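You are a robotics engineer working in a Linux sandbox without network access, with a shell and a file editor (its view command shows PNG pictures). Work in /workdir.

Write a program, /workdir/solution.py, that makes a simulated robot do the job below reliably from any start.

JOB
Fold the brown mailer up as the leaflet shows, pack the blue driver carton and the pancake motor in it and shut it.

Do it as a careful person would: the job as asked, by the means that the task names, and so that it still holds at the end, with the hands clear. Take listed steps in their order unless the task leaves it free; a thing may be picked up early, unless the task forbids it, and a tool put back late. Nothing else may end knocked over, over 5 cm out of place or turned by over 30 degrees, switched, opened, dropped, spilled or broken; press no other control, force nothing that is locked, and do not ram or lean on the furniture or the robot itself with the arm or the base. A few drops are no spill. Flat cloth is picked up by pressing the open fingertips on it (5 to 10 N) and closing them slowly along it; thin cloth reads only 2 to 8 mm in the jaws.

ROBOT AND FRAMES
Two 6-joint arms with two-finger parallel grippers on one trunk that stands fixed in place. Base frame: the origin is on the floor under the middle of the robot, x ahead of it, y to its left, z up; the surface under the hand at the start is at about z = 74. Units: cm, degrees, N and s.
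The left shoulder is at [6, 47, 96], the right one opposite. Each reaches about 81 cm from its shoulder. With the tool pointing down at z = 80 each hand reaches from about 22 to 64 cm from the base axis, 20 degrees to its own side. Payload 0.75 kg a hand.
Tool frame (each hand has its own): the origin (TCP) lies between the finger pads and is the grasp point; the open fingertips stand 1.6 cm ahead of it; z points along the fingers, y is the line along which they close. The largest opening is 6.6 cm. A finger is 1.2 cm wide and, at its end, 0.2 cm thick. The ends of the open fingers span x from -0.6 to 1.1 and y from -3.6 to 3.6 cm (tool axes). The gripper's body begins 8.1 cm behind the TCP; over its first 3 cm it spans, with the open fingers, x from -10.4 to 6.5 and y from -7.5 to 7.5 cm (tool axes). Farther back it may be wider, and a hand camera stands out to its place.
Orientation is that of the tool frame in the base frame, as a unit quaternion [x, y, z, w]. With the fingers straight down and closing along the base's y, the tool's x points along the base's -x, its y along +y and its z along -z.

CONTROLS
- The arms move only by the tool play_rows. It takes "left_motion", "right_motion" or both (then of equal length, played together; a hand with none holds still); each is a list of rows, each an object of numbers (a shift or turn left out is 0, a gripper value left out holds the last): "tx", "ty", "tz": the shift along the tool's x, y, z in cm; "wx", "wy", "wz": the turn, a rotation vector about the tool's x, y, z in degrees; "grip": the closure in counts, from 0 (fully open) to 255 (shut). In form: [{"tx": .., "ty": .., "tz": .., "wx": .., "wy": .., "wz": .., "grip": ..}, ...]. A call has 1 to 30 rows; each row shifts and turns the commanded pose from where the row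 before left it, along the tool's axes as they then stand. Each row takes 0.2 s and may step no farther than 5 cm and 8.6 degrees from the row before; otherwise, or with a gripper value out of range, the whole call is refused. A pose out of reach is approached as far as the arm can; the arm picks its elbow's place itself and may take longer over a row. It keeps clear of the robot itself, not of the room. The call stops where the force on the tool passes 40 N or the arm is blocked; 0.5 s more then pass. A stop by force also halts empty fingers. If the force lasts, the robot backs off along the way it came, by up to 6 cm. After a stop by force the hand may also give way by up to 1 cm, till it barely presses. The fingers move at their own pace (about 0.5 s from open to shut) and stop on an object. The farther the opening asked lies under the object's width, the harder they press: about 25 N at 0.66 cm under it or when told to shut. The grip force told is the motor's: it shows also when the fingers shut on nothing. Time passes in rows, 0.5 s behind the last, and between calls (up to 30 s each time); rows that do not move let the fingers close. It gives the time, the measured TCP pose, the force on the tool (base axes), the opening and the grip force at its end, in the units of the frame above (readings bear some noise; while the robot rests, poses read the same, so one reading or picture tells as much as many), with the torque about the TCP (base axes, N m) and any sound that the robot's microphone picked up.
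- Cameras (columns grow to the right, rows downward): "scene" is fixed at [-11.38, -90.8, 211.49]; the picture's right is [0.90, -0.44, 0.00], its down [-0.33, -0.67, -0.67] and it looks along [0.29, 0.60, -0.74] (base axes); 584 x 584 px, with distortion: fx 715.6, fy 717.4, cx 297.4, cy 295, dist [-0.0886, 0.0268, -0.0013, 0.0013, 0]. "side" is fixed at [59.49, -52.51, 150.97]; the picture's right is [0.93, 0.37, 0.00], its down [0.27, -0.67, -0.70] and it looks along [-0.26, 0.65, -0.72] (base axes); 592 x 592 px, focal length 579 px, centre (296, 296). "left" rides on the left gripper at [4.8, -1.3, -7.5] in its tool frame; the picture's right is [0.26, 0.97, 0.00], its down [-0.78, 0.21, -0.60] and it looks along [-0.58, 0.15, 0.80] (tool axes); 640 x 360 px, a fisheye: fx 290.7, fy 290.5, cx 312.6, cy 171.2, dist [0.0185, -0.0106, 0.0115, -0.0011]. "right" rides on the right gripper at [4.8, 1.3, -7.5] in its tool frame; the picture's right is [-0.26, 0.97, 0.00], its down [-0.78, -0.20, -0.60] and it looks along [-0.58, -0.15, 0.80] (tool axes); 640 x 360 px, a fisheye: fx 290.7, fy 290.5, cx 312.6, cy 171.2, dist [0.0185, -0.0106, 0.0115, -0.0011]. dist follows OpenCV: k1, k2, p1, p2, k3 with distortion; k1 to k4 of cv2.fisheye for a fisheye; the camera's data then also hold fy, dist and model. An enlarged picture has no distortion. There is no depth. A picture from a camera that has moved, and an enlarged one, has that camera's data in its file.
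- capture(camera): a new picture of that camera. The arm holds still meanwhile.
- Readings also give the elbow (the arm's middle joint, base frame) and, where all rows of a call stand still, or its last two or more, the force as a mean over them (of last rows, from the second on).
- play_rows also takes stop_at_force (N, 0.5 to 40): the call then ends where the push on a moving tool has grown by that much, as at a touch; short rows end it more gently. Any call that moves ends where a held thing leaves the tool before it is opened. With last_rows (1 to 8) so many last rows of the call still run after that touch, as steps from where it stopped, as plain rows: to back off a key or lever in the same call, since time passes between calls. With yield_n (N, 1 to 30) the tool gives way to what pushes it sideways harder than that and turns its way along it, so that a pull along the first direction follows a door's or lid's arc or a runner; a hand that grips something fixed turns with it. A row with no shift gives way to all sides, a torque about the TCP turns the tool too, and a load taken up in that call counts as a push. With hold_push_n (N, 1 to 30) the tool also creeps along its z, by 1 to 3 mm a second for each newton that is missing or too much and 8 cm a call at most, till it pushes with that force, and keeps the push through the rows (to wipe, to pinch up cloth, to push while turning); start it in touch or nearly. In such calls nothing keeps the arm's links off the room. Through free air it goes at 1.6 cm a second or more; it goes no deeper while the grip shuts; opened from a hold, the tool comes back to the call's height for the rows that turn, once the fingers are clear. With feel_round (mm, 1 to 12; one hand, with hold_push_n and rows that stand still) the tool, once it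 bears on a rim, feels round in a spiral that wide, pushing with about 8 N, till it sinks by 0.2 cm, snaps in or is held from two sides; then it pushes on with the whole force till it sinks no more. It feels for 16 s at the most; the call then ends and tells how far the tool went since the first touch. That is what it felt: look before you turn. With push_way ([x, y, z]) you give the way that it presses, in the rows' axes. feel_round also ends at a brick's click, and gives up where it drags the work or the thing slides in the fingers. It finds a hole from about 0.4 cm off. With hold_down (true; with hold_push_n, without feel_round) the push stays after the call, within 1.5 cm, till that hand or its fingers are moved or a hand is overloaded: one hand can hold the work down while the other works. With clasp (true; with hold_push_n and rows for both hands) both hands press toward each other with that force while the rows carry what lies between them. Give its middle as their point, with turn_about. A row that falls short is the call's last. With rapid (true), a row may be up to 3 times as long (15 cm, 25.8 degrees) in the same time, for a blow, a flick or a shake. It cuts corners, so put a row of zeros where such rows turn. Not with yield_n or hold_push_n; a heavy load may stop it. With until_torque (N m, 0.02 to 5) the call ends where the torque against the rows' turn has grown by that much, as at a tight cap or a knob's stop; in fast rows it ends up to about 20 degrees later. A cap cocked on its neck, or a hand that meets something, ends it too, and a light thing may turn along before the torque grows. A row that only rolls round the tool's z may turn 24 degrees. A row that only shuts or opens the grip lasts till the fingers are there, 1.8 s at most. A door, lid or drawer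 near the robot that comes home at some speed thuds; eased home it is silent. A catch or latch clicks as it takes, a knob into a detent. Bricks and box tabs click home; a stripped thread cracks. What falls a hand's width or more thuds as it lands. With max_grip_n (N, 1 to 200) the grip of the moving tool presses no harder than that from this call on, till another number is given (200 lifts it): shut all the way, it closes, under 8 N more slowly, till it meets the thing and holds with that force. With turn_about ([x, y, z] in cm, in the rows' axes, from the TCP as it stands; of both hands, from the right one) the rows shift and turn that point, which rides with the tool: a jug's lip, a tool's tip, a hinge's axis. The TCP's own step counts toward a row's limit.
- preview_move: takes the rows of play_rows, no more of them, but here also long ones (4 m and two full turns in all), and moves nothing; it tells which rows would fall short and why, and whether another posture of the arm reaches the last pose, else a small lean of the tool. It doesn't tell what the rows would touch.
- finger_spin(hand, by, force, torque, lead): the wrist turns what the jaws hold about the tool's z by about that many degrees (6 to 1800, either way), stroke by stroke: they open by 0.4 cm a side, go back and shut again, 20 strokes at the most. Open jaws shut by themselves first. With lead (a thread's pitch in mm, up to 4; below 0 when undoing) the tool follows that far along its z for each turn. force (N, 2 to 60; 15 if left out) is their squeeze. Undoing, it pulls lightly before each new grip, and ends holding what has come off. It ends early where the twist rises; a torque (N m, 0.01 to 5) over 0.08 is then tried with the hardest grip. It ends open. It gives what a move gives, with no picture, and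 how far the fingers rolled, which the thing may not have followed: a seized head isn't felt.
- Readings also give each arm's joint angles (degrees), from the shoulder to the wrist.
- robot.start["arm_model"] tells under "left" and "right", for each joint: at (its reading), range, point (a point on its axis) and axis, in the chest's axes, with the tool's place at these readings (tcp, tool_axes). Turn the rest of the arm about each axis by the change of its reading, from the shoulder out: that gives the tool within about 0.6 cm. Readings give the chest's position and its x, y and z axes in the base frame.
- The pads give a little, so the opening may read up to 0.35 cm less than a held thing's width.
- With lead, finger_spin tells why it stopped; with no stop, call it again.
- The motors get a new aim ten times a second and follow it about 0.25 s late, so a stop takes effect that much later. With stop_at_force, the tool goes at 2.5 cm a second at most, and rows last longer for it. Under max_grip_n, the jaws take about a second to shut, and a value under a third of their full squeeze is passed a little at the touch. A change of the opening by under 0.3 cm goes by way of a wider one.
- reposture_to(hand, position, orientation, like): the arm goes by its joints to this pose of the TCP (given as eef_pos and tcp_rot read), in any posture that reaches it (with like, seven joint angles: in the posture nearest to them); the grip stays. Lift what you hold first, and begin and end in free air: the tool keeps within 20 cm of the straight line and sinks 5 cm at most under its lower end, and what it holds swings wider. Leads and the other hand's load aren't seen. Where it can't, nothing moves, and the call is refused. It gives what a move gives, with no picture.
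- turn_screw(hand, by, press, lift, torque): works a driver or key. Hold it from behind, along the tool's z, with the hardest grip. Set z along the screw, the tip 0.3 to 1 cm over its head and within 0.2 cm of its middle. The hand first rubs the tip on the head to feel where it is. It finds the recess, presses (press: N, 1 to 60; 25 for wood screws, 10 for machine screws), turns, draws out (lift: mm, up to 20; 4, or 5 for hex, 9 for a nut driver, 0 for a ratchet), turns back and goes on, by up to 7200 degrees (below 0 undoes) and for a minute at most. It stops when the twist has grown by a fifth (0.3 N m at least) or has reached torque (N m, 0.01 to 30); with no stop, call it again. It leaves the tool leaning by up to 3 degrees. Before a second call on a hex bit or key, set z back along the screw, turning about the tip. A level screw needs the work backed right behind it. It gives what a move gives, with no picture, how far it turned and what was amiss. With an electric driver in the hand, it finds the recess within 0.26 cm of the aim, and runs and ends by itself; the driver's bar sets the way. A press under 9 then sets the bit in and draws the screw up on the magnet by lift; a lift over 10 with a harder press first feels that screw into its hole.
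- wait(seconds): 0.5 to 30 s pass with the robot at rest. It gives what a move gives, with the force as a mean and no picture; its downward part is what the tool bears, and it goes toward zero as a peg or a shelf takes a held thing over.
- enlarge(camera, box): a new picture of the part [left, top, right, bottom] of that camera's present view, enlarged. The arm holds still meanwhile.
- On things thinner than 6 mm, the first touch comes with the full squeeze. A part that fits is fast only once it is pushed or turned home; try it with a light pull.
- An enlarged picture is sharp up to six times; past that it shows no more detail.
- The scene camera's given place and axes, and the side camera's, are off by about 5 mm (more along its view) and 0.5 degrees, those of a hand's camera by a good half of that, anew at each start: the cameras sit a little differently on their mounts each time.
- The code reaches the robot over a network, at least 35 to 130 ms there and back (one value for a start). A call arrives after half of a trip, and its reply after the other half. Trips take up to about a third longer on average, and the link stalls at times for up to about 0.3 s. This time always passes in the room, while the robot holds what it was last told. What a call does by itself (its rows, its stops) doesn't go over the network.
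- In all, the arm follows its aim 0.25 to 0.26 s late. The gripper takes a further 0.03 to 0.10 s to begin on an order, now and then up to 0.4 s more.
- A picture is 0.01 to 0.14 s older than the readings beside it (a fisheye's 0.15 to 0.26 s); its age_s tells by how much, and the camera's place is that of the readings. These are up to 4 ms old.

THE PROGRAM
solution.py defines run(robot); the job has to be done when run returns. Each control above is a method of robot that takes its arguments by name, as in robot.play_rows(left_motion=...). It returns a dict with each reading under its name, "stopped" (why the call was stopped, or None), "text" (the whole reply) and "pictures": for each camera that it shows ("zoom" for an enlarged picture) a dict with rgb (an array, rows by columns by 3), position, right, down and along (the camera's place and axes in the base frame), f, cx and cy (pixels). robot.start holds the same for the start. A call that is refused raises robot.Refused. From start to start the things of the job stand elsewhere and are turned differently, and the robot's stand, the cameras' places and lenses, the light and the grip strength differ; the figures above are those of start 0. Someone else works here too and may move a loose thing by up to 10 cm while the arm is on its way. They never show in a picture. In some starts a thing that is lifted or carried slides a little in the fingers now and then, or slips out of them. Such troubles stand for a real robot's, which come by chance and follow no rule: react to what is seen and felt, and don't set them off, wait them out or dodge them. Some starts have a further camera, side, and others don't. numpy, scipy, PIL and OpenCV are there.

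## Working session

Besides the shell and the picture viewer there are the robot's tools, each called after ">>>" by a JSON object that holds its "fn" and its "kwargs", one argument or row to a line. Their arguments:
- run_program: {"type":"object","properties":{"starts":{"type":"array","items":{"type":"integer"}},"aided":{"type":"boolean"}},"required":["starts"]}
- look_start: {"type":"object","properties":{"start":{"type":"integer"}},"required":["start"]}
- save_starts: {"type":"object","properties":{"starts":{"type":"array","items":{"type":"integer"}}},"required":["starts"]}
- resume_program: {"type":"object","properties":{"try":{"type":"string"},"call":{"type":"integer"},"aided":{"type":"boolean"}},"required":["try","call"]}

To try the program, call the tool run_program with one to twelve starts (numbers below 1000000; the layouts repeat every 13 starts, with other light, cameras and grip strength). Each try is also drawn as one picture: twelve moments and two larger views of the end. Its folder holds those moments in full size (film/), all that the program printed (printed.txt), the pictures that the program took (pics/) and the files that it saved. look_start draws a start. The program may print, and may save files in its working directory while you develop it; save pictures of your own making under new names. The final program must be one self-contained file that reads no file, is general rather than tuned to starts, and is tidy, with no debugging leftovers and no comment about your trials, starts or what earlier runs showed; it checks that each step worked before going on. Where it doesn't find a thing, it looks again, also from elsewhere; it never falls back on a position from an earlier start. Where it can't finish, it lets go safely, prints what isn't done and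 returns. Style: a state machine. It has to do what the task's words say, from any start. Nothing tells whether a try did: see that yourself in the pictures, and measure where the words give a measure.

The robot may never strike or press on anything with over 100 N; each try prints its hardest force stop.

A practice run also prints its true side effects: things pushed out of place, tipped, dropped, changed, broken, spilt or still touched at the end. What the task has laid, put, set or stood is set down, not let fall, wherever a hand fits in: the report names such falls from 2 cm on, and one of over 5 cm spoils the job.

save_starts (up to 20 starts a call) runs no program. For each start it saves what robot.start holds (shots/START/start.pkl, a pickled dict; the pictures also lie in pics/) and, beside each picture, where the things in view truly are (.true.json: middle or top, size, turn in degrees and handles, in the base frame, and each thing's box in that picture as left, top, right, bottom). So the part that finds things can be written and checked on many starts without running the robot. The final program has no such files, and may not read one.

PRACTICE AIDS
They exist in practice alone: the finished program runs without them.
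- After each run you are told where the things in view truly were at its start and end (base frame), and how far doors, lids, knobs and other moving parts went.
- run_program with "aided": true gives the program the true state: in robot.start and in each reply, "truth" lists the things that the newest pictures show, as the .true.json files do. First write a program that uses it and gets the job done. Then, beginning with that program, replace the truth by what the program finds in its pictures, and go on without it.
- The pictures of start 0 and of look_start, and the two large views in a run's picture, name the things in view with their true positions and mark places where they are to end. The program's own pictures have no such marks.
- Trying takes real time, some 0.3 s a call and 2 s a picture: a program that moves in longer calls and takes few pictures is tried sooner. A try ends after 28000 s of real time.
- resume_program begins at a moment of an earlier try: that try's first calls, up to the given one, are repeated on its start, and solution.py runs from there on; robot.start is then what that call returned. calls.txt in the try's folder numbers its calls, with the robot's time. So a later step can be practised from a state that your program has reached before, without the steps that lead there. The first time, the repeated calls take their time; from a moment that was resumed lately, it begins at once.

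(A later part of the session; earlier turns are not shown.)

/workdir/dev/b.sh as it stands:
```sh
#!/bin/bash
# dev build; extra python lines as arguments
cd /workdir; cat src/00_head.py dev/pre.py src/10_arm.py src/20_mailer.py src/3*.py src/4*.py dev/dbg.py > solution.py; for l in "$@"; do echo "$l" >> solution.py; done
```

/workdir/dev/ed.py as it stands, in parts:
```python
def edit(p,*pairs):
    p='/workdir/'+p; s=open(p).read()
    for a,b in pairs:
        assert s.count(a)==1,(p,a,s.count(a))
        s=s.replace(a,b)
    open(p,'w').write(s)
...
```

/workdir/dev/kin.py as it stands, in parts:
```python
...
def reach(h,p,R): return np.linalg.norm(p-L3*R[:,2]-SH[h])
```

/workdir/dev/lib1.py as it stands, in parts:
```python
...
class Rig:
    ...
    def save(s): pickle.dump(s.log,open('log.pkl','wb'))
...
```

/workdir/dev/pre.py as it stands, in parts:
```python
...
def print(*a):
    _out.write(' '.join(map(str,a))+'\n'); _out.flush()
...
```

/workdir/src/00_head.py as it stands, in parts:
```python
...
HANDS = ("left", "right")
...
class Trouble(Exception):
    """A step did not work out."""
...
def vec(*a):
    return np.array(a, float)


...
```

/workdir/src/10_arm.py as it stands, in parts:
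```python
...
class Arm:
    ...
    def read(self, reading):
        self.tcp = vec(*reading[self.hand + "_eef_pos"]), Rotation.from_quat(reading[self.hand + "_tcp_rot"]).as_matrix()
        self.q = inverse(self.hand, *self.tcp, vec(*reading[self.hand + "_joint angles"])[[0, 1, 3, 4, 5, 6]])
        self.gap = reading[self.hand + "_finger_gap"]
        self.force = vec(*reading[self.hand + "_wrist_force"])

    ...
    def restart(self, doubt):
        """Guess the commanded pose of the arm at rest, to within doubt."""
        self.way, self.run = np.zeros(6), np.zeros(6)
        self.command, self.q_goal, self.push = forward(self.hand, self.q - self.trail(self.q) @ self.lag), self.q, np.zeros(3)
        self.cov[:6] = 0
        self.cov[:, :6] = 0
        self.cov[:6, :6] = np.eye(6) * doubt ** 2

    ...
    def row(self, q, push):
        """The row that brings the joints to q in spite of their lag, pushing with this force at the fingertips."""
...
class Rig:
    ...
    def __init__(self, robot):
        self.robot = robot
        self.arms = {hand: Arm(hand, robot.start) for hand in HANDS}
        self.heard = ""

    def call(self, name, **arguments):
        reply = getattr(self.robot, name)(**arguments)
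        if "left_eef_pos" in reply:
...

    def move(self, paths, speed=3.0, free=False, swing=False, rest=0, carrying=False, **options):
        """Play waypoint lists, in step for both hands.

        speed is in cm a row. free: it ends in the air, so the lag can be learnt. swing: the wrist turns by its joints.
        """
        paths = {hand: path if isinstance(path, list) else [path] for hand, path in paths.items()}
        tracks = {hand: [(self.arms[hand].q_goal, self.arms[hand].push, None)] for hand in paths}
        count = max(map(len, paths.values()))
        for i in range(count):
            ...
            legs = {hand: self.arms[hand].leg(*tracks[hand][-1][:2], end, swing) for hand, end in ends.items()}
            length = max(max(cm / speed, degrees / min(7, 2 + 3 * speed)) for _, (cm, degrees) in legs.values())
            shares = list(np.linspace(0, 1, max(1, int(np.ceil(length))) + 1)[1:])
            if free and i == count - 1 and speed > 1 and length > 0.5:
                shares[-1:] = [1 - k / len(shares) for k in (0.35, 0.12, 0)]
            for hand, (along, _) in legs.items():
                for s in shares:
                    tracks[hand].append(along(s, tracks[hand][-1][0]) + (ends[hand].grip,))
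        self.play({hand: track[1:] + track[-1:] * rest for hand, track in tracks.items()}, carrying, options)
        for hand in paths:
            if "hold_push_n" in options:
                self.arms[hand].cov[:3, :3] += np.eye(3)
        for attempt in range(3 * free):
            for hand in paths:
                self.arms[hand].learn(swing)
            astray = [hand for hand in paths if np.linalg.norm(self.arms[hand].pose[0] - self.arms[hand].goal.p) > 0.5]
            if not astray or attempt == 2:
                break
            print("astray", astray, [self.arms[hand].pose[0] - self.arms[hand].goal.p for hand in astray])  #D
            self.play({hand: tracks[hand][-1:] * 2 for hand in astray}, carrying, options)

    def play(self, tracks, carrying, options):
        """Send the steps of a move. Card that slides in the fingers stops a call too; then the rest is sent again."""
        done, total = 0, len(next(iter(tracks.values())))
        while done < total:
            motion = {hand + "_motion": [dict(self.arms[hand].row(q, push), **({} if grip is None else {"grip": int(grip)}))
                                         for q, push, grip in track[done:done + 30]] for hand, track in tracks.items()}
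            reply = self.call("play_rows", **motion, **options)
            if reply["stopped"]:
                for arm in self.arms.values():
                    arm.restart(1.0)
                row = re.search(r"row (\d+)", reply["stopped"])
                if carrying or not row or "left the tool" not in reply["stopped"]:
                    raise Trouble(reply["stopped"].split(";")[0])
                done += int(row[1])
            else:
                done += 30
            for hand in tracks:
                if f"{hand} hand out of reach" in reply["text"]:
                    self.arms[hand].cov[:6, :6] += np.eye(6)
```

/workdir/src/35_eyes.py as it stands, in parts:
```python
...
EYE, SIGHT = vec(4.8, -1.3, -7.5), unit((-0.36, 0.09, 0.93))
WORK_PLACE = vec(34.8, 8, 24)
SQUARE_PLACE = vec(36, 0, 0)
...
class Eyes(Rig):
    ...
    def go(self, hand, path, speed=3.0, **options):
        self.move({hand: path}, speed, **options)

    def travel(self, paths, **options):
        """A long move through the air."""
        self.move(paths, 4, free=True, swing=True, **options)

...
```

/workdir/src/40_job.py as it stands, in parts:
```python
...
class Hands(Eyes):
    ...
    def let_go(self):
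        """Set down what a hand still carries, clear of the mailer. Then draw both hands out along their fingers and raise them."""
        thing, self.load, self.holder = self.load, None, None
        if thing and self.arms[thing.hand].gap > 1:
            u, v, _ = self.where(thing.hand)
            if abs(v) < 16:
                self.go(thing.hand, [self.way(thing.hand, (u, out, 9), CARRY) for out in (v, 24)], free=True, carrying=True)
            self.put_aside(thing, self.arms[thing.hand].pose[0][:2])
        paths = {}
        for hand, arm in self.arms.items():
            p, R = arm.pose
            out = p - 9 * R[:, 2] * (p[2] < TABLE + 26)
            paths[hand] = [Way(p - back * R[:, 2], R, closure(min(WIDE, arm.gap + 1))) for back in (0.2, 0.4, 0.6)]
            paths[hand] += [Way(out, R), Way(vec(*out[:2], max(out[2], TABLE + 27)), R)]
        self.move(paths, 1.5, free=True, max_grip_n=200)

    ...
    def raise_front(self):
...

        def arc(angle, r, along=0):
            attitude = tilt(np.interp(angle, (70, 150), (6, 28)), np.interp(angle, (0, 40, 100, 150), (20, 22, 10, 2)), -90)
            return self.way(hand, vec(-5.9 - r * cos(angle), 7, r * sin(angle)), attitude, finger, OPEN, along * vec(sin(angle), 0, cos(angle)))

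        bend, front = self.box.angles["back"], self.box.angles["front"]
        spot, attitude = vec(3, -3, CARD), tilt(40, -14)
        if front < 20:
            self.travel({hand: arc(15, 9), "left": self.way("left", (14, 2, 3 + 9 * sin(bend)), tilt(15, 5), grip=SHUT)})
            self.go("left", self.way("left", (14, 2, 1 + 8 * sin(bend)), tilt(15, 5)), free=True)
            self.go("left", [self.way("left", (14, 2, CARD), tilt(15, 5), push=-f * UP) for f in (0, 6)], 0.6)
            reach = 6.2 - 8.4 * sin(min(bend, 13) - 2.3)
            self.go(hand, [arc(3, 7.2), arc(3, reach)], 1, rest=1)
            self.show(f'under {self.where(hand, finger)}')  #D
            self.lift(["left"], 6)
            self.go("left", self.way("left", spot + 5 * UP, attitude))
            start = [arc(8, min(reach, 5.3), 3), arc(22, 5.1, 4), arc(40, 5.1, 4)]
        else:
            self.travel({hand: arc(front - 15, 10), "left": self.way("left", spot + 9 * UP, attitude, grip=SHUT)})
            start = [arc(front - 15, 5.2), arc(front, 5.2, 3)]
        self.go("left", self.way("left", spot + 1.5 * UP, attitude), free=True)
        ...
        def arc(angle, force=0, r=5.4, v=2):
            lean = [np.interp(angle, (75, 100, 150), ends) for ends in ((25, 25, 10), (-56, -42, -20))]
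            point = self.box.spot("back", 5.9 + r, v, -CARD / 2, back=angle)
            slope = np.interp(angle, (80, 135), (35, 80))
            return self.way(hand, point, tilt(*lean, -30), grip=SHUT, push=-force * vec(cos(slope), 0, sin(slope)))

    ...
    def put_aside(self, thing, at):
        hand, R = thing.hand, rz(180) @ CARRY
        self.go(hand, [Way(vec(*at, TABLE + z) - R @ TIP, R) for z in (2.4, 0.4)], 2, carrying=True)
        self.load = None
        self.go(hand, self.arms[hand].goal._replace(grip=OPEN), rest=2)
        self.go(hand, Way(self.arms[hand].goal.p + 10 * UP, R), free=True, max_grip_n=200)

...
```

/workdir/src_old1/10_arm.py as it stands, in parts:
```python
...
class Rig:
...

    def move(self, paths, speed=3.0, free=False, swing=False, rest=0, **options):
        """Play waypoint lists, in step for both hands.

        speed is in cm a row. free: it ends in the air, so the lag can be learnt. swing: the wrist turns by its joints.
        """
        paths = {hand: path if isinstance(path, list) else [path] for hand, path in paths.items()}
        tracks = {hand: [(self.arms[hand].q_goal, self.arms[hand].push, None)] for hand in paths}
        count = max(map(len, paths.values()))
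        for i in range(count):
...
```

```bash
cd /workdir && grep -n -A6 -- '--- raising the front wall' runs/098_start6/out.txt | cut -c1-260 | head -30; grep -h "short\|out of reach" runs/09[3-8]_*/out.txt | cut -c1-260 | sed 's/NOTE [0-9]*//' | sort | uniq -c | sort -rn | head -20; ls runs/098_start6 | head -50
```

```text
33:--- raising the front wall 1
34-   NOTE 99 right hand out of reach, approached as far as the arm can: row 15 (row 15: the arm would meet the robot's body; short by 0.4 cm and 0.0 degrees)
35-astray ['right'] [array([ 0.34, -0.19,  0.63])]
36-   NOTE 100 right hand out of reach, approached as far as the arm can: row 1 (row 1: the arm would meet the robot's body; short by 0.7 cm and 1.0 degrees)
37-astray ['right'] [array([ 0.32, -0.2 ,  0.62])]
38-   NOTE 101 right hand out of reach, approached as far as the arm can: row 1 (row 1: the arm would meet the robot's body; short by 0.7 cm and 1.0 degrees)
39-   NOTE 104 right hand out of reach, approached as far as the arm can: row 1 (row 1: the arm would meet the robot's body; short by 1.3 cm and 1.0 degrees)
--
45:--- raising the front wall 2
46-   NOTE 121 right hand out of reach, approached as far as the arm can: row 15 (row 15: the arm would meet the robot's body; short by 0.3 cm and 0.0 degrees)
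47-astray ['right'] [array([ 0.34, -0.24,  0.58])]
48-   NOTE 122 right hand out of reach, approached as far as the arm can: row 1 (row 1: the arm would meet the robot's body; short by 0.7 cm and 1.0 degrees)
49-astray ['right'] [array([ 0.33, -0.26,  0.56])]
50-   NOTE 123 right hand out of reach, approached as far as the arm can: row 1 (row 1: the arm would meet the robot's body; short by 0.7 cm and 1.0 degrees)
51-   NOTE 126 right hand out of reach, approached as far as the arm can: row 1 (row 1: the arm would meet the robot's body; short by 1.3 cm and 1.0 degrees)
--
58:--- raising the front wall 3
59-   NOTE 144 right hand out of reach, approached as far as the arm can: row 15 (row 15: the arm would meet the robot's body; short by 0.4 cm and 0.0 degrees)
60-astray ['right'] [array([ 0.3 , -0.2 ,  0.61])]
61-   NOTE 145 right hand out of reach, approached as far as the arm can: row 1 (row 1: the arm would meet the robot's body; short by 0.7 cm and 1.0 degrees)
62-astray ['right'] [array([ 0.29, -0.22,  0.59])]
63-   NOTE 146 right hand out of reach, approached as far as the arm can: row 1 (row 1: the arm would meet the robot's body; short by 0.7 cm and 1.0 degrees)
64-   NOTE 149 right hand out of reach, approached as far as the arm can: row 1 (row 1: the arm would meet the robot's body; short by 1.3 cm and 1.0 degrees)
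--
72:--- raising the front wall 4
73-   NOTE 168 right hand out of reach, approached as far as the arm can: row 15 (row 15: the arm would meet the robot's body; short by 0.4 cm and 0.0 degrees)
74-astray ['right'] [array([ 0.21, -0.31,  0.47])]
75-   NOTE 169 right hand out of reach, approached as far as the arm can: row 1 (row 1: the arm would meet the robot's body; short by 0.6 cm and 1.0 degrees)
76-astray ['right'] [array([ 0.21, -0.32,  0.45])]
77-   NOTE 170 right hand out of reach, approached as far as the arm can: row 1 (row 1: the arm would meet the robot's body; short by 0.6 cm and 1.0 degrees)
      6     right hand out of reach, approached as far as the arm can: row 15 (row 15: the arm would meet the robot's body; short by 0.4 cm and 0.0 degrees)
      6     right hand out of reach, approached as far as the arm can: row 1 (row 1: the arm would meet the robot's body; short by 0.7 cm and 1.0 degrees)
      4     right hand out of reach, approached as far as the arm can: row 1 (row 1: the arm would meet the robot's body; short by 1.3 cm and 1.0 degrees)
      4     right hand out of reach, approached as far as the arm can: row 1 (row 1: the arm would meet the robot's body; short by 0.6 cm and 1.0 degrees)
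      3     right hand out of reach, approached as far as the arm can: row 1 (row 1: the arm would meet the robot's body; short by 1.1 cm and 1.0 degrees)
      2     right hand out of reach, approached as far as the arm can: row 15 (row 15: the arm would meet the robot's body; short by 0.3 cm and 0.0 degrees)
      2     right hand out of reach, approached as far as the arm can: row 1 (row 1: the arm would meet the robot's body; short by 1.2 cm and 1.0 degrees)
      2     right hand out of reach, approached as far as the arm can: row 1 (row 1: the arm would meet the robot's body; short by 0.6 cm and 0.0 degrees)
      2     right hand out of reach, approached as far as the arm can: row 1 (row 1: the arm would meet the robot's body; short by 0.5 cm and 1.0 degrees)
      1     right hand out of reach, approached as far as the arm can: row 15 (row 15: the arm would meet the robot's body; short by 0.5 cm and 0.0 degrees)
calls.txt
film
film.png
look01.pkl
look02.pkl
look03.pkl
look04.pkl
look05.pkl
look06.pkl
look07.pkl
look08.pkl
look09.pkl
look10.pkl
look11.pkl
look12.pkl
look13.pkl
look14.pkl
look15.pkl
look16.pkl
look17.pkl
look18.pkl
look19.pkl
look20.pkl
look21.pkl
look22.pkl
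look23.pkl
look24.pkl
look25.pkl
look26.pkl
look27.pkl
look28.pkl
look33.pkl
look34.pkl
look35.pkl
look36.pkl
look37.pkl
look38.pkl
look39.pkl
out.txt
pics
points.pkl
printed.txt
solution.py
thing29.pkl
thing30.pkl
thing31.pkl
thing32.pkl
```

```bash
cd /workdir && sed -n 1,30p runs/098_start6/out.txt | cut -c1-250; echo ...; sed -n '/packing the pancake motor 1/,$p' runs/098_start6/out.txt | cut -c1-250 | head -40
```

```text
--- finding the mailer 1
cal [31.53  7.08  4.48] [0.26 0.64 1.26 1.42 0.71 0.49 1.54 1.14 1.82 0.54 1.43 1.1  0.27 0.92 0.84 0.74] 
 [-0.58 -0.23 -0.47  1.25 -0.57  2.36 -0.02  0.14  0.02 -0.1   0.02 -0.04  0.    0.01 -0.   -0.01  0.38  0.01 -0.16  0.6   0.01] 
 [-1.22 -0.18 -0.69  4.94 -0.91  0.4   0.31 -0.05 -0.45  0.01 -0.29  0.01  0.02 -0.02 -0.02  0.01 -0.37 -0.05  0.12  0.35 -0.02]
--- moving the pancake motor aside 1
hover pancake motor [ 30.19 -22.44   0.  ] [ 30.19 -22.44   0.  ]
gap 4.69
gap 3.68
clear_table: the pancake motor isn't held well
--- getting over mishaps 1
STOP 40 stopped in row 2 (right hand): the held thing left the tool; the commanded pose is now the measured one
clear_table: stopped in row 2 (right hand): the held thing left the tool
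--- getting over mishaps 2
--- moving the pancake motor aside 2
hover pancake motor [ 29.98 -22.41   0.  ] [ 30.16 -22.41   0.  ]
gap 4.75
gap 4.75
[57 86s 168r] LOOK1 [31.52  7.09  4.51] d[-0.01  0.01  0.02] err[-0.01  0.01  0.02] fit 559/687/0 
--- placing the blank 1
[62 104s] dragged [-1.12  0.79  0.  ] [-0.1   0.06  0.  ] | l e=[ 1.28 -0.23  0.03] F=[8 0 9] | r e=[ 0.07  0.09 -0.04] F=[-10  -9   8]
astray ['right'] [array([-0.04,  0.09, -0.69])]
[69 114s 215r] LOOK2 [34.62  7.55 22.48] d[-0.18 -0.45 -1.52] err[ 0.   -0.06 -0.01] fit 602/710/0 
--- creasing the back wall 1
[72 123s] pressed [ 0.14 -0.42  0.37] | r e=[ 0.16 -0.03  0.07] F=[-4 -8 20]
[76 130s] pressed [23.39 10.18  0.  ] | l e=[-0.1  -0.05  0.  ] F=[ 0 -1  8]
[77 134s] at edge [22.59  9.96  0.07] | l e=[-0.07  0.04  0.09] F=[ 9  4 -4]
[78 136s] started [22.47  9.97  1.94] | l e=[-0.03  0.06 -0.04] F=[16  0 -5]
[79 142s] top | l e=[-0.03  0.05 -0.08] F=[11 -1 -2]
[85 152s 271r] LOOK3 [34.61  7.57 22.54] d[-0.01  0.03  0.06] err[-0.01 -0.04  0.06] fit 529/669/0 floor=0 B=6 lid=0
--- deepening the back wall's crease 1
...
--- packing the pancake motor 1
hover pancake motor [ 46.69 -34.21   0.  ] [ 46.86 -34.23   0.  ]
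gap 4.73
gap 4.73
STOP 417 stopped in row 9 (right hand): the held thing left the tool; the commanded pose is now the measured one
pack: stopped in row 9 (right hand): the held thing left the tool
--- getting over mishaps 3
STOP 419 stopped in row 1 (right hand): the force on the tool passed its limit at 40 N (the readings are from after the stop); the commanded pose is now the me
pack: stopped in row 1 (right hand): the force on the tool passed its limit at 40 N (the readings are from after the stop)
--- getting over mishaps 4
[424 1038s 1552r] LOOK28 [36.31  0.23  1.24] d[0.04 0.   0.01] err[ 0.02  0.01 -0.24] fit 687/763/0 Lt=96(+3) Ri=80(-6)
inspect pancake motor None
inspect pancake motor None
--- packing the pancake motor 2
hover pancake motor [ 45.94 -34.25   0.  ] [ 46.05 -34.35   0.  ]
gap 4.71
gap 4.71
gap 4.71
[444 1075s] down 4.71 | r e=[-0.05  0.09  0.03] F=[1 1 3]
inspect pancake motor [36.59 -2.84  0.  ]
--- packing the driver carton 1
hover driver carton [ 45.8   42.02 -25.64] [ 45.95  42.14 -25.56]
gap 4.46
gap 4.46
gap 4.46
[459 1109s] down 4.46 | l e=[-0.12  0.04  0.08] F=[-1  2  5]
inspect driver carton [36.38  3.38  0.  ]
[469 1124s 1663r] LOOK33 [36.31  0.22  1.23] d[-0.   -0.01 -0.01] err[ 0.02 -0.   -0.25] fit 690/765/0 Lt=96(+3) Li=83(-3) Ri=80(-7)
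--- turning the wings in 1
[473 1142s] turned [37.18  0.23  1.48] t0  | l e=[ 0.26  0.37 -0.1 ] F=[-3  7  1] | r e=[ 0.32 -0.34 -0.1 ] F=[-3 -8  2]
[478 1151s 1706r] LOOK34 [37.16  0.29  1.3 ] d[0.86 0.07 0.06] err[-0.02  0.06 -0.19] fit 704/806/0 B=88 lid=4 Lt=96(+3) Li=83(-3) Lw=54(-2) Ri=79(-8) Rw=56
--- setting the wings 1
[482 1177s] pinched [37.19  0.13  1.48] t0  | l e=[ 0.17  0.28 -0.11] F=[-6  4  0] | r e=[ 0.19  0.01 -0.04] F=[-3 -4  1]
poor fit [  87.91  603.19 1250.27]
[488 1189s 1768r] LOOK35 [ 37.22 -17.24  11.01] d[  0.06 -17.53   9.71] err[-0.11 -0.07 -0.47] fit 483/576/0 B=88 lid=4 Lt=96(+3) Li=84(-3) Lw=93 Rw=93
--- centring the box 1
[498 1233s 1822r] LOOK36 [33.56  2.68  0.57] d[0.06 0.18 0.57] err[ 0.   -0.02  0.09] fit 687/778/0 Lt=96(+3) Li=83(-3) Ri=79(-8)
--- creasing the tuck 1
[504 1255s] turned [33.36  2.8   2.48] t0  | l e=[0.28 0.18 0.09] F=[-3  4  6] | r e=[-0.04  0.14  0.29] F=[11  6 -5]
[511 1267s 1877r] LOOK37 [33.27  2.82  1.37] d[-0.29  0.14  0.8 ] err[-0.09  0.02 -0.11] fit 709/804/0 F=86 B=87 lid=3 tuck=53 Li=83(-4) Ri=79(-8)
```

```bash
cd /workdir && for s in 9 12; do echo == $s; grep -B4 -A3 'poor fit' runs/098_start$s/out.txt | cut -c1-250; done; sed -n '/^41[0-9]/,/^42[0-3]/p' runs/098_start6/calls.txt | cut -c1-200 | head -20; sed -n '479,488p' runs/098_start6/calls.txt | cut -c1-200; cat runs/098_start6/printed.txt | tail -5 | cut -c1-300; ls runs/098_start6/pics | tail -50 | tr '\n' ' '
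```

```text
== 9
[403 1020s] turned [37.1   0.27  0.95] t0  | l e=[ 0.25  0.45 -0.09] F=[-3  7  1] | r e=[ 0.42 -0.41  0.01] F=[-3 -9  1]
[408 1029s 1528r] LOOK29 [37.26  0.28  2.06] d[ 0.8  -0.01  0.25] err[0.15 0.01 0.11] fit 671/789/1 B=87 lid=4 Lt=90(-4) Li=90(+4) Lw=54 Rt=96(+3) Ri=79(-7) Rw=55(-2)
--- setting the wings 1
[412 1052s] pinched [37.1  -0.03  0.95] t0  | l e=[ 0.19  0.19 -0.07] F=[-5  7  1] | r e=[ 0.05 -0.06 -0.02] F=[-3 -3  1]
poor fit [  79.6   559.47 1273.83]
[418 1064s 1595r] LOOK30 [ 39.5  -14.71  -0.88] d[  2.25 -14.98  -2.94] err[0.31 0.03 0.17] fit 516/636/0 B=87 lid=6 Lt=90(-4) Li=89(+4) Lw=93 Rt=96(+3) Ri=79(-7) Rw=96(+2)
--- centring the box 1
[428 1109s 1648r] LOOK31 [33.46  2.52  0.84] d[-0.04  0.02  0.84] err[ 0.15 -0.05  0.89] fit 673/766/1 Lt=91(-3) Li=89(+3) Rt=96(+3) Ri=78(-8)
== 12
[407 1103s] turned [37.5   0.17 -0.68] t0  | l e=[ 0.36  0.42 -0.04] F=[-3  7  1] | r e=[ 0.32 -0.29 -0.17] F=[-3 -7  0]
[412 1112s 1700r] LOOK33 [37.47  0.1  -0.72] d[ 1.32  0.08 -0.22] err[-0.02 -0.07 -0.04] fit 642/836/0 B=85 lid=7 Lw=57 Rt=98(+6) Rw=55
--- setting the wings 1
[416 1138s] pinched [37.6   0.47  0.32] t0  | l e=[ 0.2   0.13 -0.02] F=[-4  3  1] | r e=[ 0.23 -0.18 -0.15] F=[-6 -4  0]
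poor fit [  64.57  719.44 1217.07]
[422 1150s 1759r] LOOK34 [38.6  15.98  1.41] d[ 1.12 15.88  2.13] err[ 0.09  0.01 -0.9 ] fit 548/691/0 B=85 lid=7 Lt=90(-4) Lw=96 Rt=97(+5) Ri=85(-3) Rw=92
--- centring the box 2
[432 1189s 1809r] LOOK35 [33.61  2.46  0.2 ] d[ 0.11 -0.04  0.2 ] err[-0.07 -0.09 -0.11] fit 668/817/0 Rt=96(+4) Ri=84(-3)
410 1006.0 s capture
411 1016.9 s play_rows
412 1017.0 s capture
413 1018.9 s play_rows
414 1020.5 s play_rows
415 1022.7 s play_rows
416 1023.7 s play_rows
417 1026.2 s play_rows
418 1028.6 s play_rows
419 1029.4 s play_rows
420 1034.3 s play_rows
479 1164.0 s play_rows
480 1166.4 s play_rows
481 1171.3 s play_rows
482 1176.8 s wait
483 1181.1 s play_rows
484 1188.0 s play_rows
485 1188.8 s play_rows
486 1188.9 s enlarge
487 1189.0 s capture
488 1189.0 s capture
491_right.json 491_right.png 503_right.json 503_right.png 506_left.json 506_left.png 519_left.json 519_left.png 522_zoom.json 522_zoom.png 523_left.json 523_left.png 524_right.json 524_right.png 531_zoom.json 531_zoom.png 532_left.json 532_left.png 533_right.json 533_right.png 542_zoom.json 542_zoom.png 543_left.json 543_left.png 544_right.json 544_right.png 553_zoom.json 553_zoom.png 554_left.json 554_left.png 555_right.json 555_right.png 566_zoom.json 566_zoom.png 567_left.json 567_left.png 568_right.json 568_right.png 581_zoom.json 581_zoom.png 582_left.json 582_left.png 583_right.json 583_right.png 589_zoom.json 589_zoom.png 590_left.json 590_left.png 591_right.json 591_right.png 
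```

```bash
cd /workdir && cat dev/geo.py dev/v.py dev/pre.py | head -80; for s in 0 1 5 7 10 11; do grep -A3 'setting the wings' runs/098_start$s/out.txt | cut -c1-200 | tail -3; done; sed -n '405,418p' runs/098_start9/calls.txt; ls runs/098_start9/film
```

```text
"""Dry run of solution.py on an ideal robot: joint limits, singularity, table, stand, hand-to-hand and panel clearance."""
import sys,os,builtins
os.chdir('/tmp')
exec(open('/workdir/solution.py').read())
from scipy.spatial import cKDTree
def boxpts(x,y,z,st=.7):
    g=[np.linspace(a,b,max(2,int(abs(b-a)/st)+1)) for a,b in (x,y,z)]; P=np.stack(np.meshgrid(*g),-1).reshape(-1,3)
    k=np.zeros(len(P),bool)
    for i,(a,b) in enumerate((x,y,z)): k|=(P[:,i]==a)|(P[:,i]==b)
    return P[k]
def finger(gap,sg):
    P=[]
    for z in np.linspace(1.6,-7.2,19):
        x0=np.interp(-z,[-1.6,5.3,6,7.2],[-.12,-2.9,-2.1,-2.1]);x1=np.interp(-z,[-1.6,4.7,6,7.2],[.9,2.9,2.1,2.1])
        y0=np.interp(-z,[-1.6,6,7.2],[0,.7,.7]);y1=np.interp(-z,[-1.6,3.5,5.5,7.2],[.15,2.4,2.7,2.7])
        P+=[(x,sg*(gap/2+y),z) for x in np.linspace(x0,x1,5) for y in (y0,y1)]
    return np.array(P)
def parts(h,q,gap):
    p,R,ax,pt=links(h,q); m=-SIGN[h]
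    F=np.vstack([finger(gap,1),finger(gap,-1)])
    L=dict(tips=F[F[:,2]>-2.5],fingers=F[F[:,2]<=-2.5],rail=np.vstack([boxpts((-2.1,2.1),(-7.5,7.5),(-10,-7.2)),boxpts((-3.7,3.1),(-4,4),(-10.7,-9.5))]),
      eye=boxpts((2,6.5),(m*1.3-1,m*1.3+1),(-9.4,-7.2)),d405=np.vstack([boxpts((-10.4,-6.3),(-2.6,2.6),(-13.5,-9.2)),boxpts((-6.3,-2),(-1.5,1.5),(-13.4,-11))]),wrist=boxpts((-3,3),(-3,3),(-22,-10.7),1))
    L={k:v@R.T+p for k,v in L.items()}
    d=unit(pt[3]-pt[2]); e=ax[4]; f=np.cross(d,e)
    L['fore']=boxpts((-2.5,2.5),(-3,3),(0,30),1.5)@np.array([f,e,d])+pt[2]
    return L
def panel_dist(P,box):
    out={}
    for n,(R,t) in box.frames().items():
        Q=(P-t)@R; o=PANELS[n].outline; a,b=o,np.roll(o,-1,0); x,y=Q[:,0,None],Q[:,1,None]
        ins=(((a[:,1]>y)!=(b[:,1]>y))&(x<(b[:,0]-a[:,0])*(y-a[:,1])/(b[:,1]-a[:,1]+1e-12)+a[:,0])).sum(1)%2==1
        e=b-a; s=np.clip(((Q[:,None,:2]-a)*e).sum(2)/(e*e).sum(1),0,1); d2=np.linalg.norm(Q[:,None,:2]-a-s[...,None]*e,axis=2).min(1)*~ins
        out[n]=np.hypot(d2,np.maximum(0,np.abs(Q[:,2])-.15)).min()
    return out

MOCK=True
class G(Job):
    def __init__(s,place=WORK_PLACE,**ang):
        s.box=Mailer(*place,{k.replace('_',' '):v for k,v in ang.items()})
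def check(h,w,box,gap=0,skip=(),tips=False,others=None,near=None):
    """clearances of a pose: dict name->margin (>=0 fine)"""
    q=inverse(h,w.p,w.R,near); out={}
    out['reach']=57.5-np.linalg.norm(w.p-20*w.R[:,2]-shoulder(h)); out['q5']=(abs(q[4])-18)/10
    out['lim']=(np.minimum(q-LIMITS[0],LIMITS[1]-q).min()-5)/10
    P=parts(h,q,gap); X=np.vstack([v for k,v in P.items() if k!='tips'])
    out['table']=X[:,2].min()-74.5
    out['stand']=np.maximum(X[:,0]-18.0,X[:,2]-85.5).min()
    X=X[X[:,2]<101]
    for n,d in panel_dist(X,box).items():
        if n not in skip: out[n]=d-.4
    if tips:
        for n,d in panel_dist(P['tips'],box).items():
            if n not in tips and n not in skip: out[n]=min(out[n],d-.2)
    if others is not None: out['hands']=cKDTree(others).query(X)[0].min()-1.5
    return out,q,np.vstack(list(P.values()))
def worst(o,n=3): return ', '.join(f'{k} {v:.1f}' for k,v in sorted(o.items(),key=lambda kv:kv[1])[:n])
import builtins; print=builtins.print
import pickle,json,time,glob,sys
for f in ('00_head','10_arm','20_mailer','30_sight','35_eyes'): exec(compile(open(f'/workdir/src/{f}.py').read(),f,'exec'))
from PIL import Image
np.set_printoptions(precision=2,suppress=True,linewidth=200)
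def overlay(view,box,S=1,reach=.45,im=None):
    im=cv2.resize(view.shot['rgb'],None,fx=S,fy=S,interpolation=cv2.INTER_CUBIC) if im is None else im
    e=Shape(box).edges(view.eye); o,c,k,_=match(view,e,reach)
    a,b=view.project(e.point-.3*e.along),view.project(e.point+.3*e.along)
    for i in range(len(a)):
        col=(255,0,0) if c[i]<.25 and k[i]>.5 else (255,0,255) if c[i]<.25 else (0,255,0) if e.free[i] else (0,200,255)
        if max(abs(a[i]).max(),abs(b[i]).max())<3000: cv2.line(im,*[tuple((((q+.5)*S-.5)*16).astype(int)) for q in (a[i],b[i])],col,1,cv2.LINE_AA,4)
    return im
def montage(ims,C,path='/workdir/pics/a.png',w=None):
    if w: ims=[cv2.resize(i,None,fx=w/max(i.shape),fy=w/max(i.shape),interpolation=cv2.INTER_AREA) for i in ims]
    H,W=max(i.shape[0] for i in ims),max(i.shape[1] for i in ims); out=np.zeros((H*((len(ims)-1)//C+1),W*C,3),np.uint8)
    for n,i in enumerate(ims): out[n//C*H:n//C*H+i.shape[0],n%C*W:n%C*W+i.shape[1]]=i
    Image.fromarray(out).save(path)

import pickle, time, builtins
np.set_printoptions(precision=2,suppress=True,linewidth=220)
_out=open('out.txt','w')
def print(*a):
    _out.write(' '.join(map(str,a))+'\n'); _out.flush()
[353 921s] pinched [37.61  1.12 -0.02] t0  | l e=[ 0.31  0.44 -0.15] F=[-5  5  1] | r e=[ 0.34 -0.3   0.1 ] F=[-6 -5  1]
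[359 933s 1318r] LOOK29 [38.03  1.3   0.28] d[ 0.51  0.4  -0.63] err[ 0.13 -0.02  0.29] fit 611/703/0 B=86 lid=7 Li=88(+3) Lw=95 Ri=84(-3) Rw=89
--- centring the box 1
[358 924s] pinched [36.8   0.56 -0.21] t0  | l e=[ 0.34  0.43 -0.19] F=[-5  6  1] | r e=[ 0.33 -0.4  -0.17] F=[-7 -6  1]
[364 936s 1428r] LOOK28 [37.2   0.52  0.09] d[ 0.42  0.07 -0.12] err[ 0.01 -0.04  0.29] fit 708/806/0 B=86 lid=5 Lt=97(+4) Lw=93 Ri=67(-20) Rw=93
--- centring the box 1
[348 904s] pinched [37.75  0.44  2.51] t0  | l e=[ 0.04  0.12 -0.17] F=[0 2 0] | r e=[ 0.29 -0.32 -0.05] F=[-6 -6  2]
[354 916s 1362r] LOOK27 [38.2   0.49  2.42] d[ 0.35 -0.02  0.6 ] err[ 0.15 -0.04  0.91] fit 657/753/0 B=88 lid=5 Li=83(-3) Lw=95 Ri=83(-4) Rw=94
--- centring the box 1
[328 870s] pinched [37.    0.34 -1.57] t0  | l e=[ 0.18  0.09 -0.09] F=[-6  5  1] | r e=[ 0.06 -0.01 -0.01] F=[-5 -5  1]
[334 882s 1333r] LOOK26 [37.33  0.38 -2.01] d[ 0.28  0.06 -0.69] err[-0.06 -0.06 -0.44] fit 683/813/0 B=86 lid=6 Lt=96(+3) Lw=94 Rw=92
--- centring the box 1
[348 906s] pinched [37.22  0.51  0.39] t0  | l e=[ 0.28  0.3  -0.09] F=[-6  6  2] | r e=[ 0.35 -0.37 -0.07] F=[-5 -6  2]
[354 917s 1424r] LOOK27 [37.46  0.6   0.97] d[ 0.23  0.03 -0.23] err[ 0.03 -0.    0.58] fit 731/826/0 B=87 lid=4 Lt=46(-47) Li=128(+42) Lw=94 Rw=94
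--- centring the box 1
[383 993s] pinched [37.35  0.71  2.74] t0  | l e=[ 0.39  0.35 -0.03] F=[-5  5  1] | r e=[ 0.35 -0.35 -0.06] F=[-5 -4  1]
[389 1005s 1497r] LOOK29 [37.59  0.81  2.75] d[0.37 0.03 0.41] err[ 0.04 -0.01  0.01] fit 678/766/0 B=86 lid=7 Lt=97(+4) Lw=95 Ri=80(-6) Rw=95
--- centring the box 1
405 1028.9 s play_rows
406 1029.0 s enlarge
407 1029.0 s capture
408 1029.1 s capture
409 1040.1 s play_rows
410 1042.5 s play_rows
411 1046.5 s play_rows
412 1052.1 s wait
413 1056.3 s play_rows
414 1063.1 s play_rows
415 1063.9 s play_rows
416 1064.0 s enlarge
417 1064.0 s capture
418 1064.1 s capture
00_0s.png
01_43s.png
02_88s.png
03_132s.png
04_188s.png
05_270s.png
06_420s.png
07_584s.png
08_766s.png
09_905s.png
10_1063s.png
11_1205s.png
```

```bash
cd /workdir && python3 -c "
from PIL import Image
a=Image.open('runs/098_start9/film/10_1063s.png'); print(a.size); a.save('pics/a.png')
"; grep -l 'pinched' runs/09[0-7]*/out.txt | head; for f in $(grep -l 'setting the wings' runs/09[0-7]*/out.txt); do echo $f; grep -A3 'setting the wings' $f | grep LOOK | cut -c1-120; done
```

```text
(640, 400)
runs/092_start7/out.txt
runs/093_start3/out.txt
runs/093_start4/out.txt
runs/093_start8/out.txt
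runs/095_start8/out.txt
runs/092_start7/out.txt
[391 906s 1447r] LOOK27 [38.57  0.93  0.98] d[ 0.51  0.03 -0.4 ] err[-0.03 -0.11 -0.45] fit 704/848/56 B=84 lid=6 Lt=93(
runs/093_start3/out.txt
[361 931s 1298r] LOOK28 [38.02  0.23 -1.54] d[ 0.41  0.09 -0.69] err[ 0.2  -0.05  0.66] fit 677/797/0 B=87 lid=6 Li=91(+
runs/093_start4/out.txt
[348 904s 1316r] LOOK28 [36.26 -0.09 -1.34] d[ 0.19 -0.08 -1.42] err[-0.04  0.04  0.44] fit 631/755/0 B=85 lid=4 Lt=90(-
runs/093_start8/out.txt
[337 876s 1248r] LOOK27 [36.99  0.37  1.47] d[0.54 0.18 0.34] err[ 0.01 -0.03 -0.32] fit 713/869/0 B=86 lid=3 Lfe=94(+5)
```

View /workdir/pics/a.png

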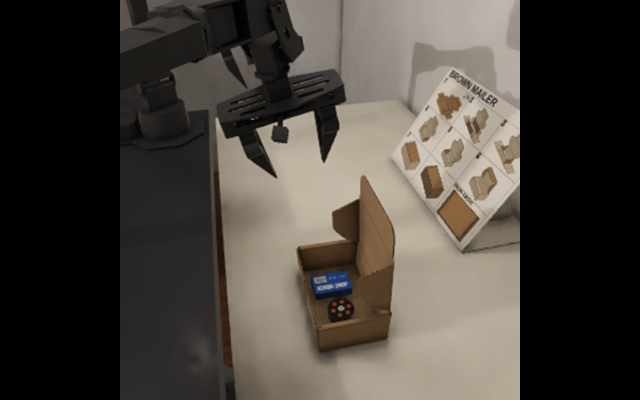

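```bash
cd /workdir && sed -n '96,112p' runs/098_start6/calls.txt; sed -n '33,46p' runs/098_start6/out.txt | cut -c1-250; sed -n '/raising the front wall 5/,+12p' runs/098_start6/out.txt | cut -c1-250; grep -h "out of reach" runs/0[0-8]*/out.txt runs/0[0-8]*/printed.txt 2>/dev/null | cut -c1-300 | sed 's/NOTE [0-9]*//' | grep -v "meet the robot" | sort | uniq | head -8
```

```text
96 187.7 s enlarge
97 187.8 s capture
98 187.9 s capture
99 195.9 s play_rows
100 196.6 s play_rows
101 197.4 s play_rows
102 198.6 s play_rows
103 200.6 s play_rows
104 201.4 s play_rows
105 203.4 s play_rows
106 205.0 s play_rows
107 206.4 s play_rows
108 208.2 s play_rows
109 210.3 s play_rows
110 213.8 s play_rows
111 215.2 s play_rows
112 220.7 s wait
--- raising the front wall 1
   NOTE 99 right hand out of reach, approached as far as the arm can: row 15 (row 15: the arm would meet the robot's body; short by 0.4 cm and 0.0 degrees)
astray ['right'] [array([ 0.34, -0.19,  0.63])]
   NOTE 100 right hand out of reach, approached as far as the arm can: row 1 (row 1: the arm would meet the robot's body; short by 0.7 cm and 1.0 degrees)
astray ['right'] [array([ 0.32, -0.2 ,  0.62])]
   NOTE 101 right hand out of reach, approached as far as the arm can: row 1 (row 1: the arm would meet the robot's body; short by 0.7 cm and 1.0 degrees)
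   NOTE 104 right hand out of reach, approached as far as the arm can: row 1 (row 1: the arm would meet the robot's body; short by 1.3 cm and 1.0 degrees)
[104 201s] under [-14.48   7.36   2.86] | l e=[-0.18  0.16  0.04] F=[-5  5 13] | r e=[-3.52 -1.83  2.62] F=[0 0 3]
[112 221s] bent [-5.16  8.45  4.61] | l e=[-0.2  -0.02  0.21] F=[-7  8 24] | r e=[-2.79 -2.75  1.8 ] F=[-6 -6  2]
astray ['right'] [array([-3.9 , -1.76,  2.6 ])]
astray ['right'] [array([-0.1 , -0.05,  1.17])]
[120 234s 383r] LOOK5 [34.78  7.32 22.58] d[ 0.2  -0.21 -0.04] err[-0.04  0.01  0.09] fit 515/656/0 floor=0 F=0 B=17 lid=0 Lfe=-0 Rfe=-1
--- raising the front wall 2
   NOTE 121 right hand out of reach, approached as far as the arm can: row 15 (row 15: the arm would meet the robot's body; short by 0.3 cm and 0.0 degrees)
--- raising the front wall 5
   NOTE 194 right hand out of reach, approached as far as the arm can: row 15 (row 15: the arm would meet the robot's body; short by 0.3 cm and 0.0 degrees)
astray ['right'] [array([ 0.31, -0.15,  0.42])]
   NOTE 195 right hand out of reach, approached as far as the arm can: row 1 (row 1: the arm would meet the robot's body; short by 0.5 cm and 1.0 degrees)
astray ['right'] [array([ 0.3 , -0.19,  0.37])]
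   NOTE 196 right hand out of reach, approached as far as the arm can: row 1 (row 1: the arm would meet the robot's body; short by 0.5 cm and 1.0 degrees)
[199 409s] under [-10.5    7.05   0.34] | l e=[-0.27 -0.03  0.04] F=[-4  2 13] | r e=[ 0.05 -0.02  0.09] F=[-3 -8  4]
[207 429s] bent [-1.84  6.98  2.93] | l e=[-0.19 -0.19  0.19] F=[-1  4 22] | r e=[-0.26 -0.08  0.03] F=[-10  -9  11]
[213 440s 657r] LOOK9 [35.86  6.28 22.87] d[ 0.3  -0.15  0.45] err[-0.17 -0.04 -0.61] fit 621/742/0 floor=14 F=85 B=15 lid=-0 Lfe=-12 Rfe=-12
--- raising the back wall 1
[217 457s] pressed [-0.86 -0.04  0.37] | r e=[0.1  0.08 0.06] F=[-4 -5 18]
[224 474s] pressed [ 0.02 15.05  0.35] | r e=[ 0.04 -0.04  0.05] F=[-6 -4 20]
[227 486s] over | l e=[-0.18  0.11 -0.24] F=[-1  4  2] | r e=[ 0.05 -0.04  0.04] F=[ 0  0 20]
    left hand out of reach, approached as far as the arm can: row 1 (row 1: the arm can't take that pose from this posture; short by 1.7 cm and 0.0 degrees)
    left hand out of reach, approached as far as the arm can: row 1 (row 1: the arm can't take that pose from this posture; short by 1.8 cm and 8.0 degrees)
    left hand out of reach, approached as far as the arm can: row 2 (row 2: the arm can't take that pose from this posture; short by 0.3 cm and 1.0 degrees)
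    left hand out of reach, approached as far as the arm can: row 3 (row 3: joint 6 at its end (1 is at the shoulder); short by 0.4 cm and 0.0 degrees)
    left hand out of reach, approached as far as the arm can: row 3 (row 3: the arm can't take that pose from this posture; short by 0.8 cm and 4.0 degrees)
    right hand out of reach, approached as far as the arm can: row 1 (row 1: joint 4 at its end (1 is at the shoulder); short by 0.5 cm and 1.0 degrees)
    right hand out of reach, approached as far as the arm can: row 1 (row 1: joint 6 at its end (1 is at the shoulder); short by 0.4 cm and 2.0 degrees)
    right hand out of reach, approached as far as the arm can: row 15 (row 15: joint 4 at its end (1 is at the shoulder); short by 1.4 cm and 8.0 degrees)
```

```bash
cd /workdir && cat dev/ed.py && cat > /tmp/e1.py <<'EOF'
exec(open('dev/ed.py').read())
edit('src/10_arm.py',
('''        self.heard = ""

    def call''','''        self.heard = ""
        self.load = None

    def call'''),
('rest=0, carrying=False, **options','rest=0, **options'),
('for hand, track in tracks.items()}, carrying, options)\n        for hand in paths:','for hand, track in tracks.items()}, options)\n        for hand in paths:'),
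('for hand in astray}, carrying, options)','for hand in astray}, options)'))
s=open('src/10_arm.py').read(); i=s.index('    def play(self')
s=s[:i]+'''    def play(self, tracks, options):
        """Send the steps of a move. A row that falls short ends a call, and so does card that slides in the fingers; then the rest is sent again."""
        while any(tracks.values()):
            motion, commands = {hand + "_motion": [] for hand in tracks}, {hand: [] for hand in tracks}
            for hand, track in tracks.items():
                for q, push, grip in track[:30]:
                    motion[hand + "_motion"].append(dict(self.arms[hand].row(q, push), **({} if grip is None else {"grip": int(grip)})))
                    commands[hand].append(self.arms[hand].command)
            reply = self.call("play_rows", **motion, **options)
            stop, short = reply["stopped"] or "", dict(re.findall(r"(left|right) hand out of reach.*?row (\\d+)", reply["text"]))
            done = min(map(int, [30, *short.values(), *re.findall(r"row (\\d+)", stop)]))
            for hand in tracks:
                self.arms[hand].command = commands[hand][:done][-1]
            for hand in HANDS if stop else short:
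                self.arms[hand].restart(1.0)
            if "left the tool" in stop and self.load:
                thing, self.load = self.load, None
                raise Trouble(f"the {thing.name} has slipped out")
            if stop and "left the tool" not in stop:
                raise Trouble(stop.split(";")[0])
            tracks = {hand: track[done:] for hand, track in tracks.items()}
'''
open('src/10_arm.py','w').write(s)
edit('src/35_eyes.py',('        self.load = None\n',''),('WORK_PLACE = vec(34.8, 8, 24)','WORK_PLACE = vec(35.4, 8, 24)'))
s=open('src/40_job.py').read().replace(', carrying=True',''); open('src/40_job.py','w').write(s)
edit('src/40_job.py',
('self.travel({hand: arc(15, 9), "left"','self.travel({hand: arc(20, 7.6), "left"'),
('self.go(hand, [arc(3, 7.2), arc(3, reach)], 1, rest=1)','self.go(hand, [arc(3, 6.6), arc(3, reach)], 1, rest=1)'))
EOF
python3 /tmp/e1.py; grep -n "left the tool" runs/09*/out.txt | cut -c1-220 | head -5; dev/b.sh; for dw in 0,0,0 -0.9,-0.4,-2 0.9,0.4,2 0.9,-0.5,-2; do echo DW $dw; DW=$dw UNTIL='turning the mailer' python3 dev/mock.py | grep -v '^\[' | grep -v 'learn\|drag\|pick\|put_' | cut -c1-200; done
```

```text
def edit(p,*pairs):
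    p='/workdir/'+p; s=open(p).read()
    for a,b in pairs:
        assert s.count(a)==1,(p,a,s.count(a))
        s=s.replace(a,b)
    open(p,'w').write(s)
def between(p,a,b,new):
    p='/workdir/'+p; s=open(p).read(); i=s.index(a); j=s.index(b,i+1) if b else len(s); open(p,'w').write(s[:i]+new+s[j:])
runs/093_start4/out.txt:134:STOP 401 stopped in row 8 (left hand): the held thing left the tool; the commanded pose is now the measured one
runs/093_start4/out.txt:146:STOP 424 stopped in row 8 (left hand): the held thing left the tool; the commanded pose is now the measured one
runs/093_start8/out.txt:127:STOP 382 stopped in row 9 (left hand): the held thing left the tool; the commanded pose is now the measured one
runs/093_start8/out.txt:129:STOP 384 stopped in row 2 (left hand): the held thing left the tool; the commanded pose is now the measured one
runs/098_start0/out.txt:130:STOP 385 stopped in row 8 (left hand): the held thing left the tool; the commanded pose is now the measured one
DW 0,0,0
--- finding the mailer 1
--- moving the pancake motor aside 1
hover pancake motor [ 35. -22.   0.] [ 35. -22.   0.]
--- moving the driver carton aside 1
hover driver carton [ 35.  35. -20.] [ 35.  35. -20.]
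--- placing the blank 1
--- creasing the back wall 1
--- deepening the back wall's crease 1
42 deepen_back:1101/lift_lid:1095 [  9  47  96  96  47 -48] l fingers-table 0.8
--- raising the front wall 1
53 front_wall:1549/raise_front:1123 [ 39  34 105  74  31   0] l -jointstep -16.2
--- raising the back wall 1
65 hold:982/press:969 [55 53 68 33 41  9] r fingers-front 0.1; r rail-front 0.0; r rail-right front ear 0.3; r eye-front 0.0; r wrist-front 0.7
66 hold:982/press:970 [55 54 67 34 40  8] r fingers-floor 0.2; r fingers-front 0.3; r rail-front 0.0; r rail-right front ear 0.0; r eye-front 0.0; r wrist-front 0.2
--- setting the back wall 1
GAVE UP until 245.7 40
time 246 calls 88
DW -0.9,-0.4,-2
--- finding the mailer 1
--- moving the pancake motor aside 1
hover pancake motor [ 35. -22.   0.] [ 35. -22.   0.]
--- moving the driver carton aside 1
hover driver carton [ 35.  35. -20.] [ 35.  35. -20.]
--- placing the blank 1
--- creasing the back wall 1
--- deepening the back wall's crease 1
42 deepen_back:1101/lift_lid:1095 [ 10  47  96  95  47 -47] l fingers-table 0.8
--- raising the front wall 1
48 front_wall:1549/raise_front:1116 [37 34 91  5 40 55] [ 69  32 102 -23  30 -25] r rail-stand 0.4
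51 front_wall:1549/raise_front:1120 [ 66  37  96 -20  29 -30] r rail-stand 0.3
53 front_wall:1549/raise_front:1123 [ 39  34 105  73  31   0] l -jointstep -15.8
--- raising the back wall 1
65 hold:982/press:969 [56 51 72 34 37 10] r fingers-front 0.1; r rail-front 0.0; r rail-right front ear 0.3; r eye-front 0.0; r wrist-front 0.7
66 hold:982/press:970 [56 52 72 34 37  9] r fingers-floor 0.2; r fingers-front 0.3; r rail-front 0.0; r rail-right front ear 0.0; r eye-front 0.0; r wrist-front 0.2
--- setting the back wall 1
GAVE UP until 244.9 40
time 245 calls 88
DW 0.9,0.4,2
--- finding the mailer 1
--- moving the pancake motor aside 1
hover pancake motor [ 35. -22.   0.] [ 35. -22.   0.]
--- moving the driver carton aside 1
hover driver carton [ 35.  35. -20.] [ 35.  35. -20.]
--- placing the blank 1
--- creasing the back wall 1
--- deepening the back wall's crease 1
43 deepen_back:1101/lift_lid:1095 [  8  46  97  98  46 -49] l fingers-table 0.8
--- raising the front wall 1
54 front_wall:1549/raise_front:1123 [ 38  34 105  74  30   1] l -jointstep -16.6
--- raising the back wall 1
66 hold:982/press:969 [54 56 63 33 44  8] r fingers-front 0.1; r rail-front 0.0; r rail-right front ear 0.3; r eye-front 0.0; r wrist-front 0.7
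67 hold:982/press:970 [54 57 63 33 43  7] r fingers-floor 0.2; r fingers-front 0.3; r rail-front 0.0; r rail-right front ear 0.0; r eye-front 0.0; r wrist-front 0.2
--- setting the back wall 1
GAVE UP until 248.20000000000002 46
time 248 calls 89
DW 0.9,-0.5,-2
--- finding the mailer 1
--- moving the pancake motor aside 1
hover pancake motor [ 35. -22.   0.] [ 35. -22.   0.]
--- moving the driver carton aside 1
hover driver carton [ 35.  35. -20.] [ 35.  35. -20.]
--- placing the blank 1
--- creasing the back wall 1
--- deepening the back wall's crease 1
43 deepen_back:1101/lift_lid:1095 [ 10  49  90  92  47 -43] l fingers-table 0.8
--- raising the front wall 1
54 front_wall:1549/raise_front:1123 [ 38  36 101  70  33   3] l -jointstep -15.0
--- raising the back wall 1
66 hold:982/press:969 [54 53 68 33 40 10] r fingers-front 0.1; r rail-front 0.0; r rail-right front ear 0.3; r eye-front 0.0; r wrist-front 0.7
67 hold:982/press:970 [54 54 68 34 39  9] r fingers-floor 0.2; r fingers-front 0.3; r rail-front 0.0; r rail-right front ear 0.0; r eye-front 0.0; r wrist-front 0.2
--- setting the back wall 1
81 back_wall:1567/overbend_back:1176 [22 63 58 55 92 -1] l -jointstep -13.1; l reach 1.5
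GAVE UP until 246.4 47
time 246 calls 89
```

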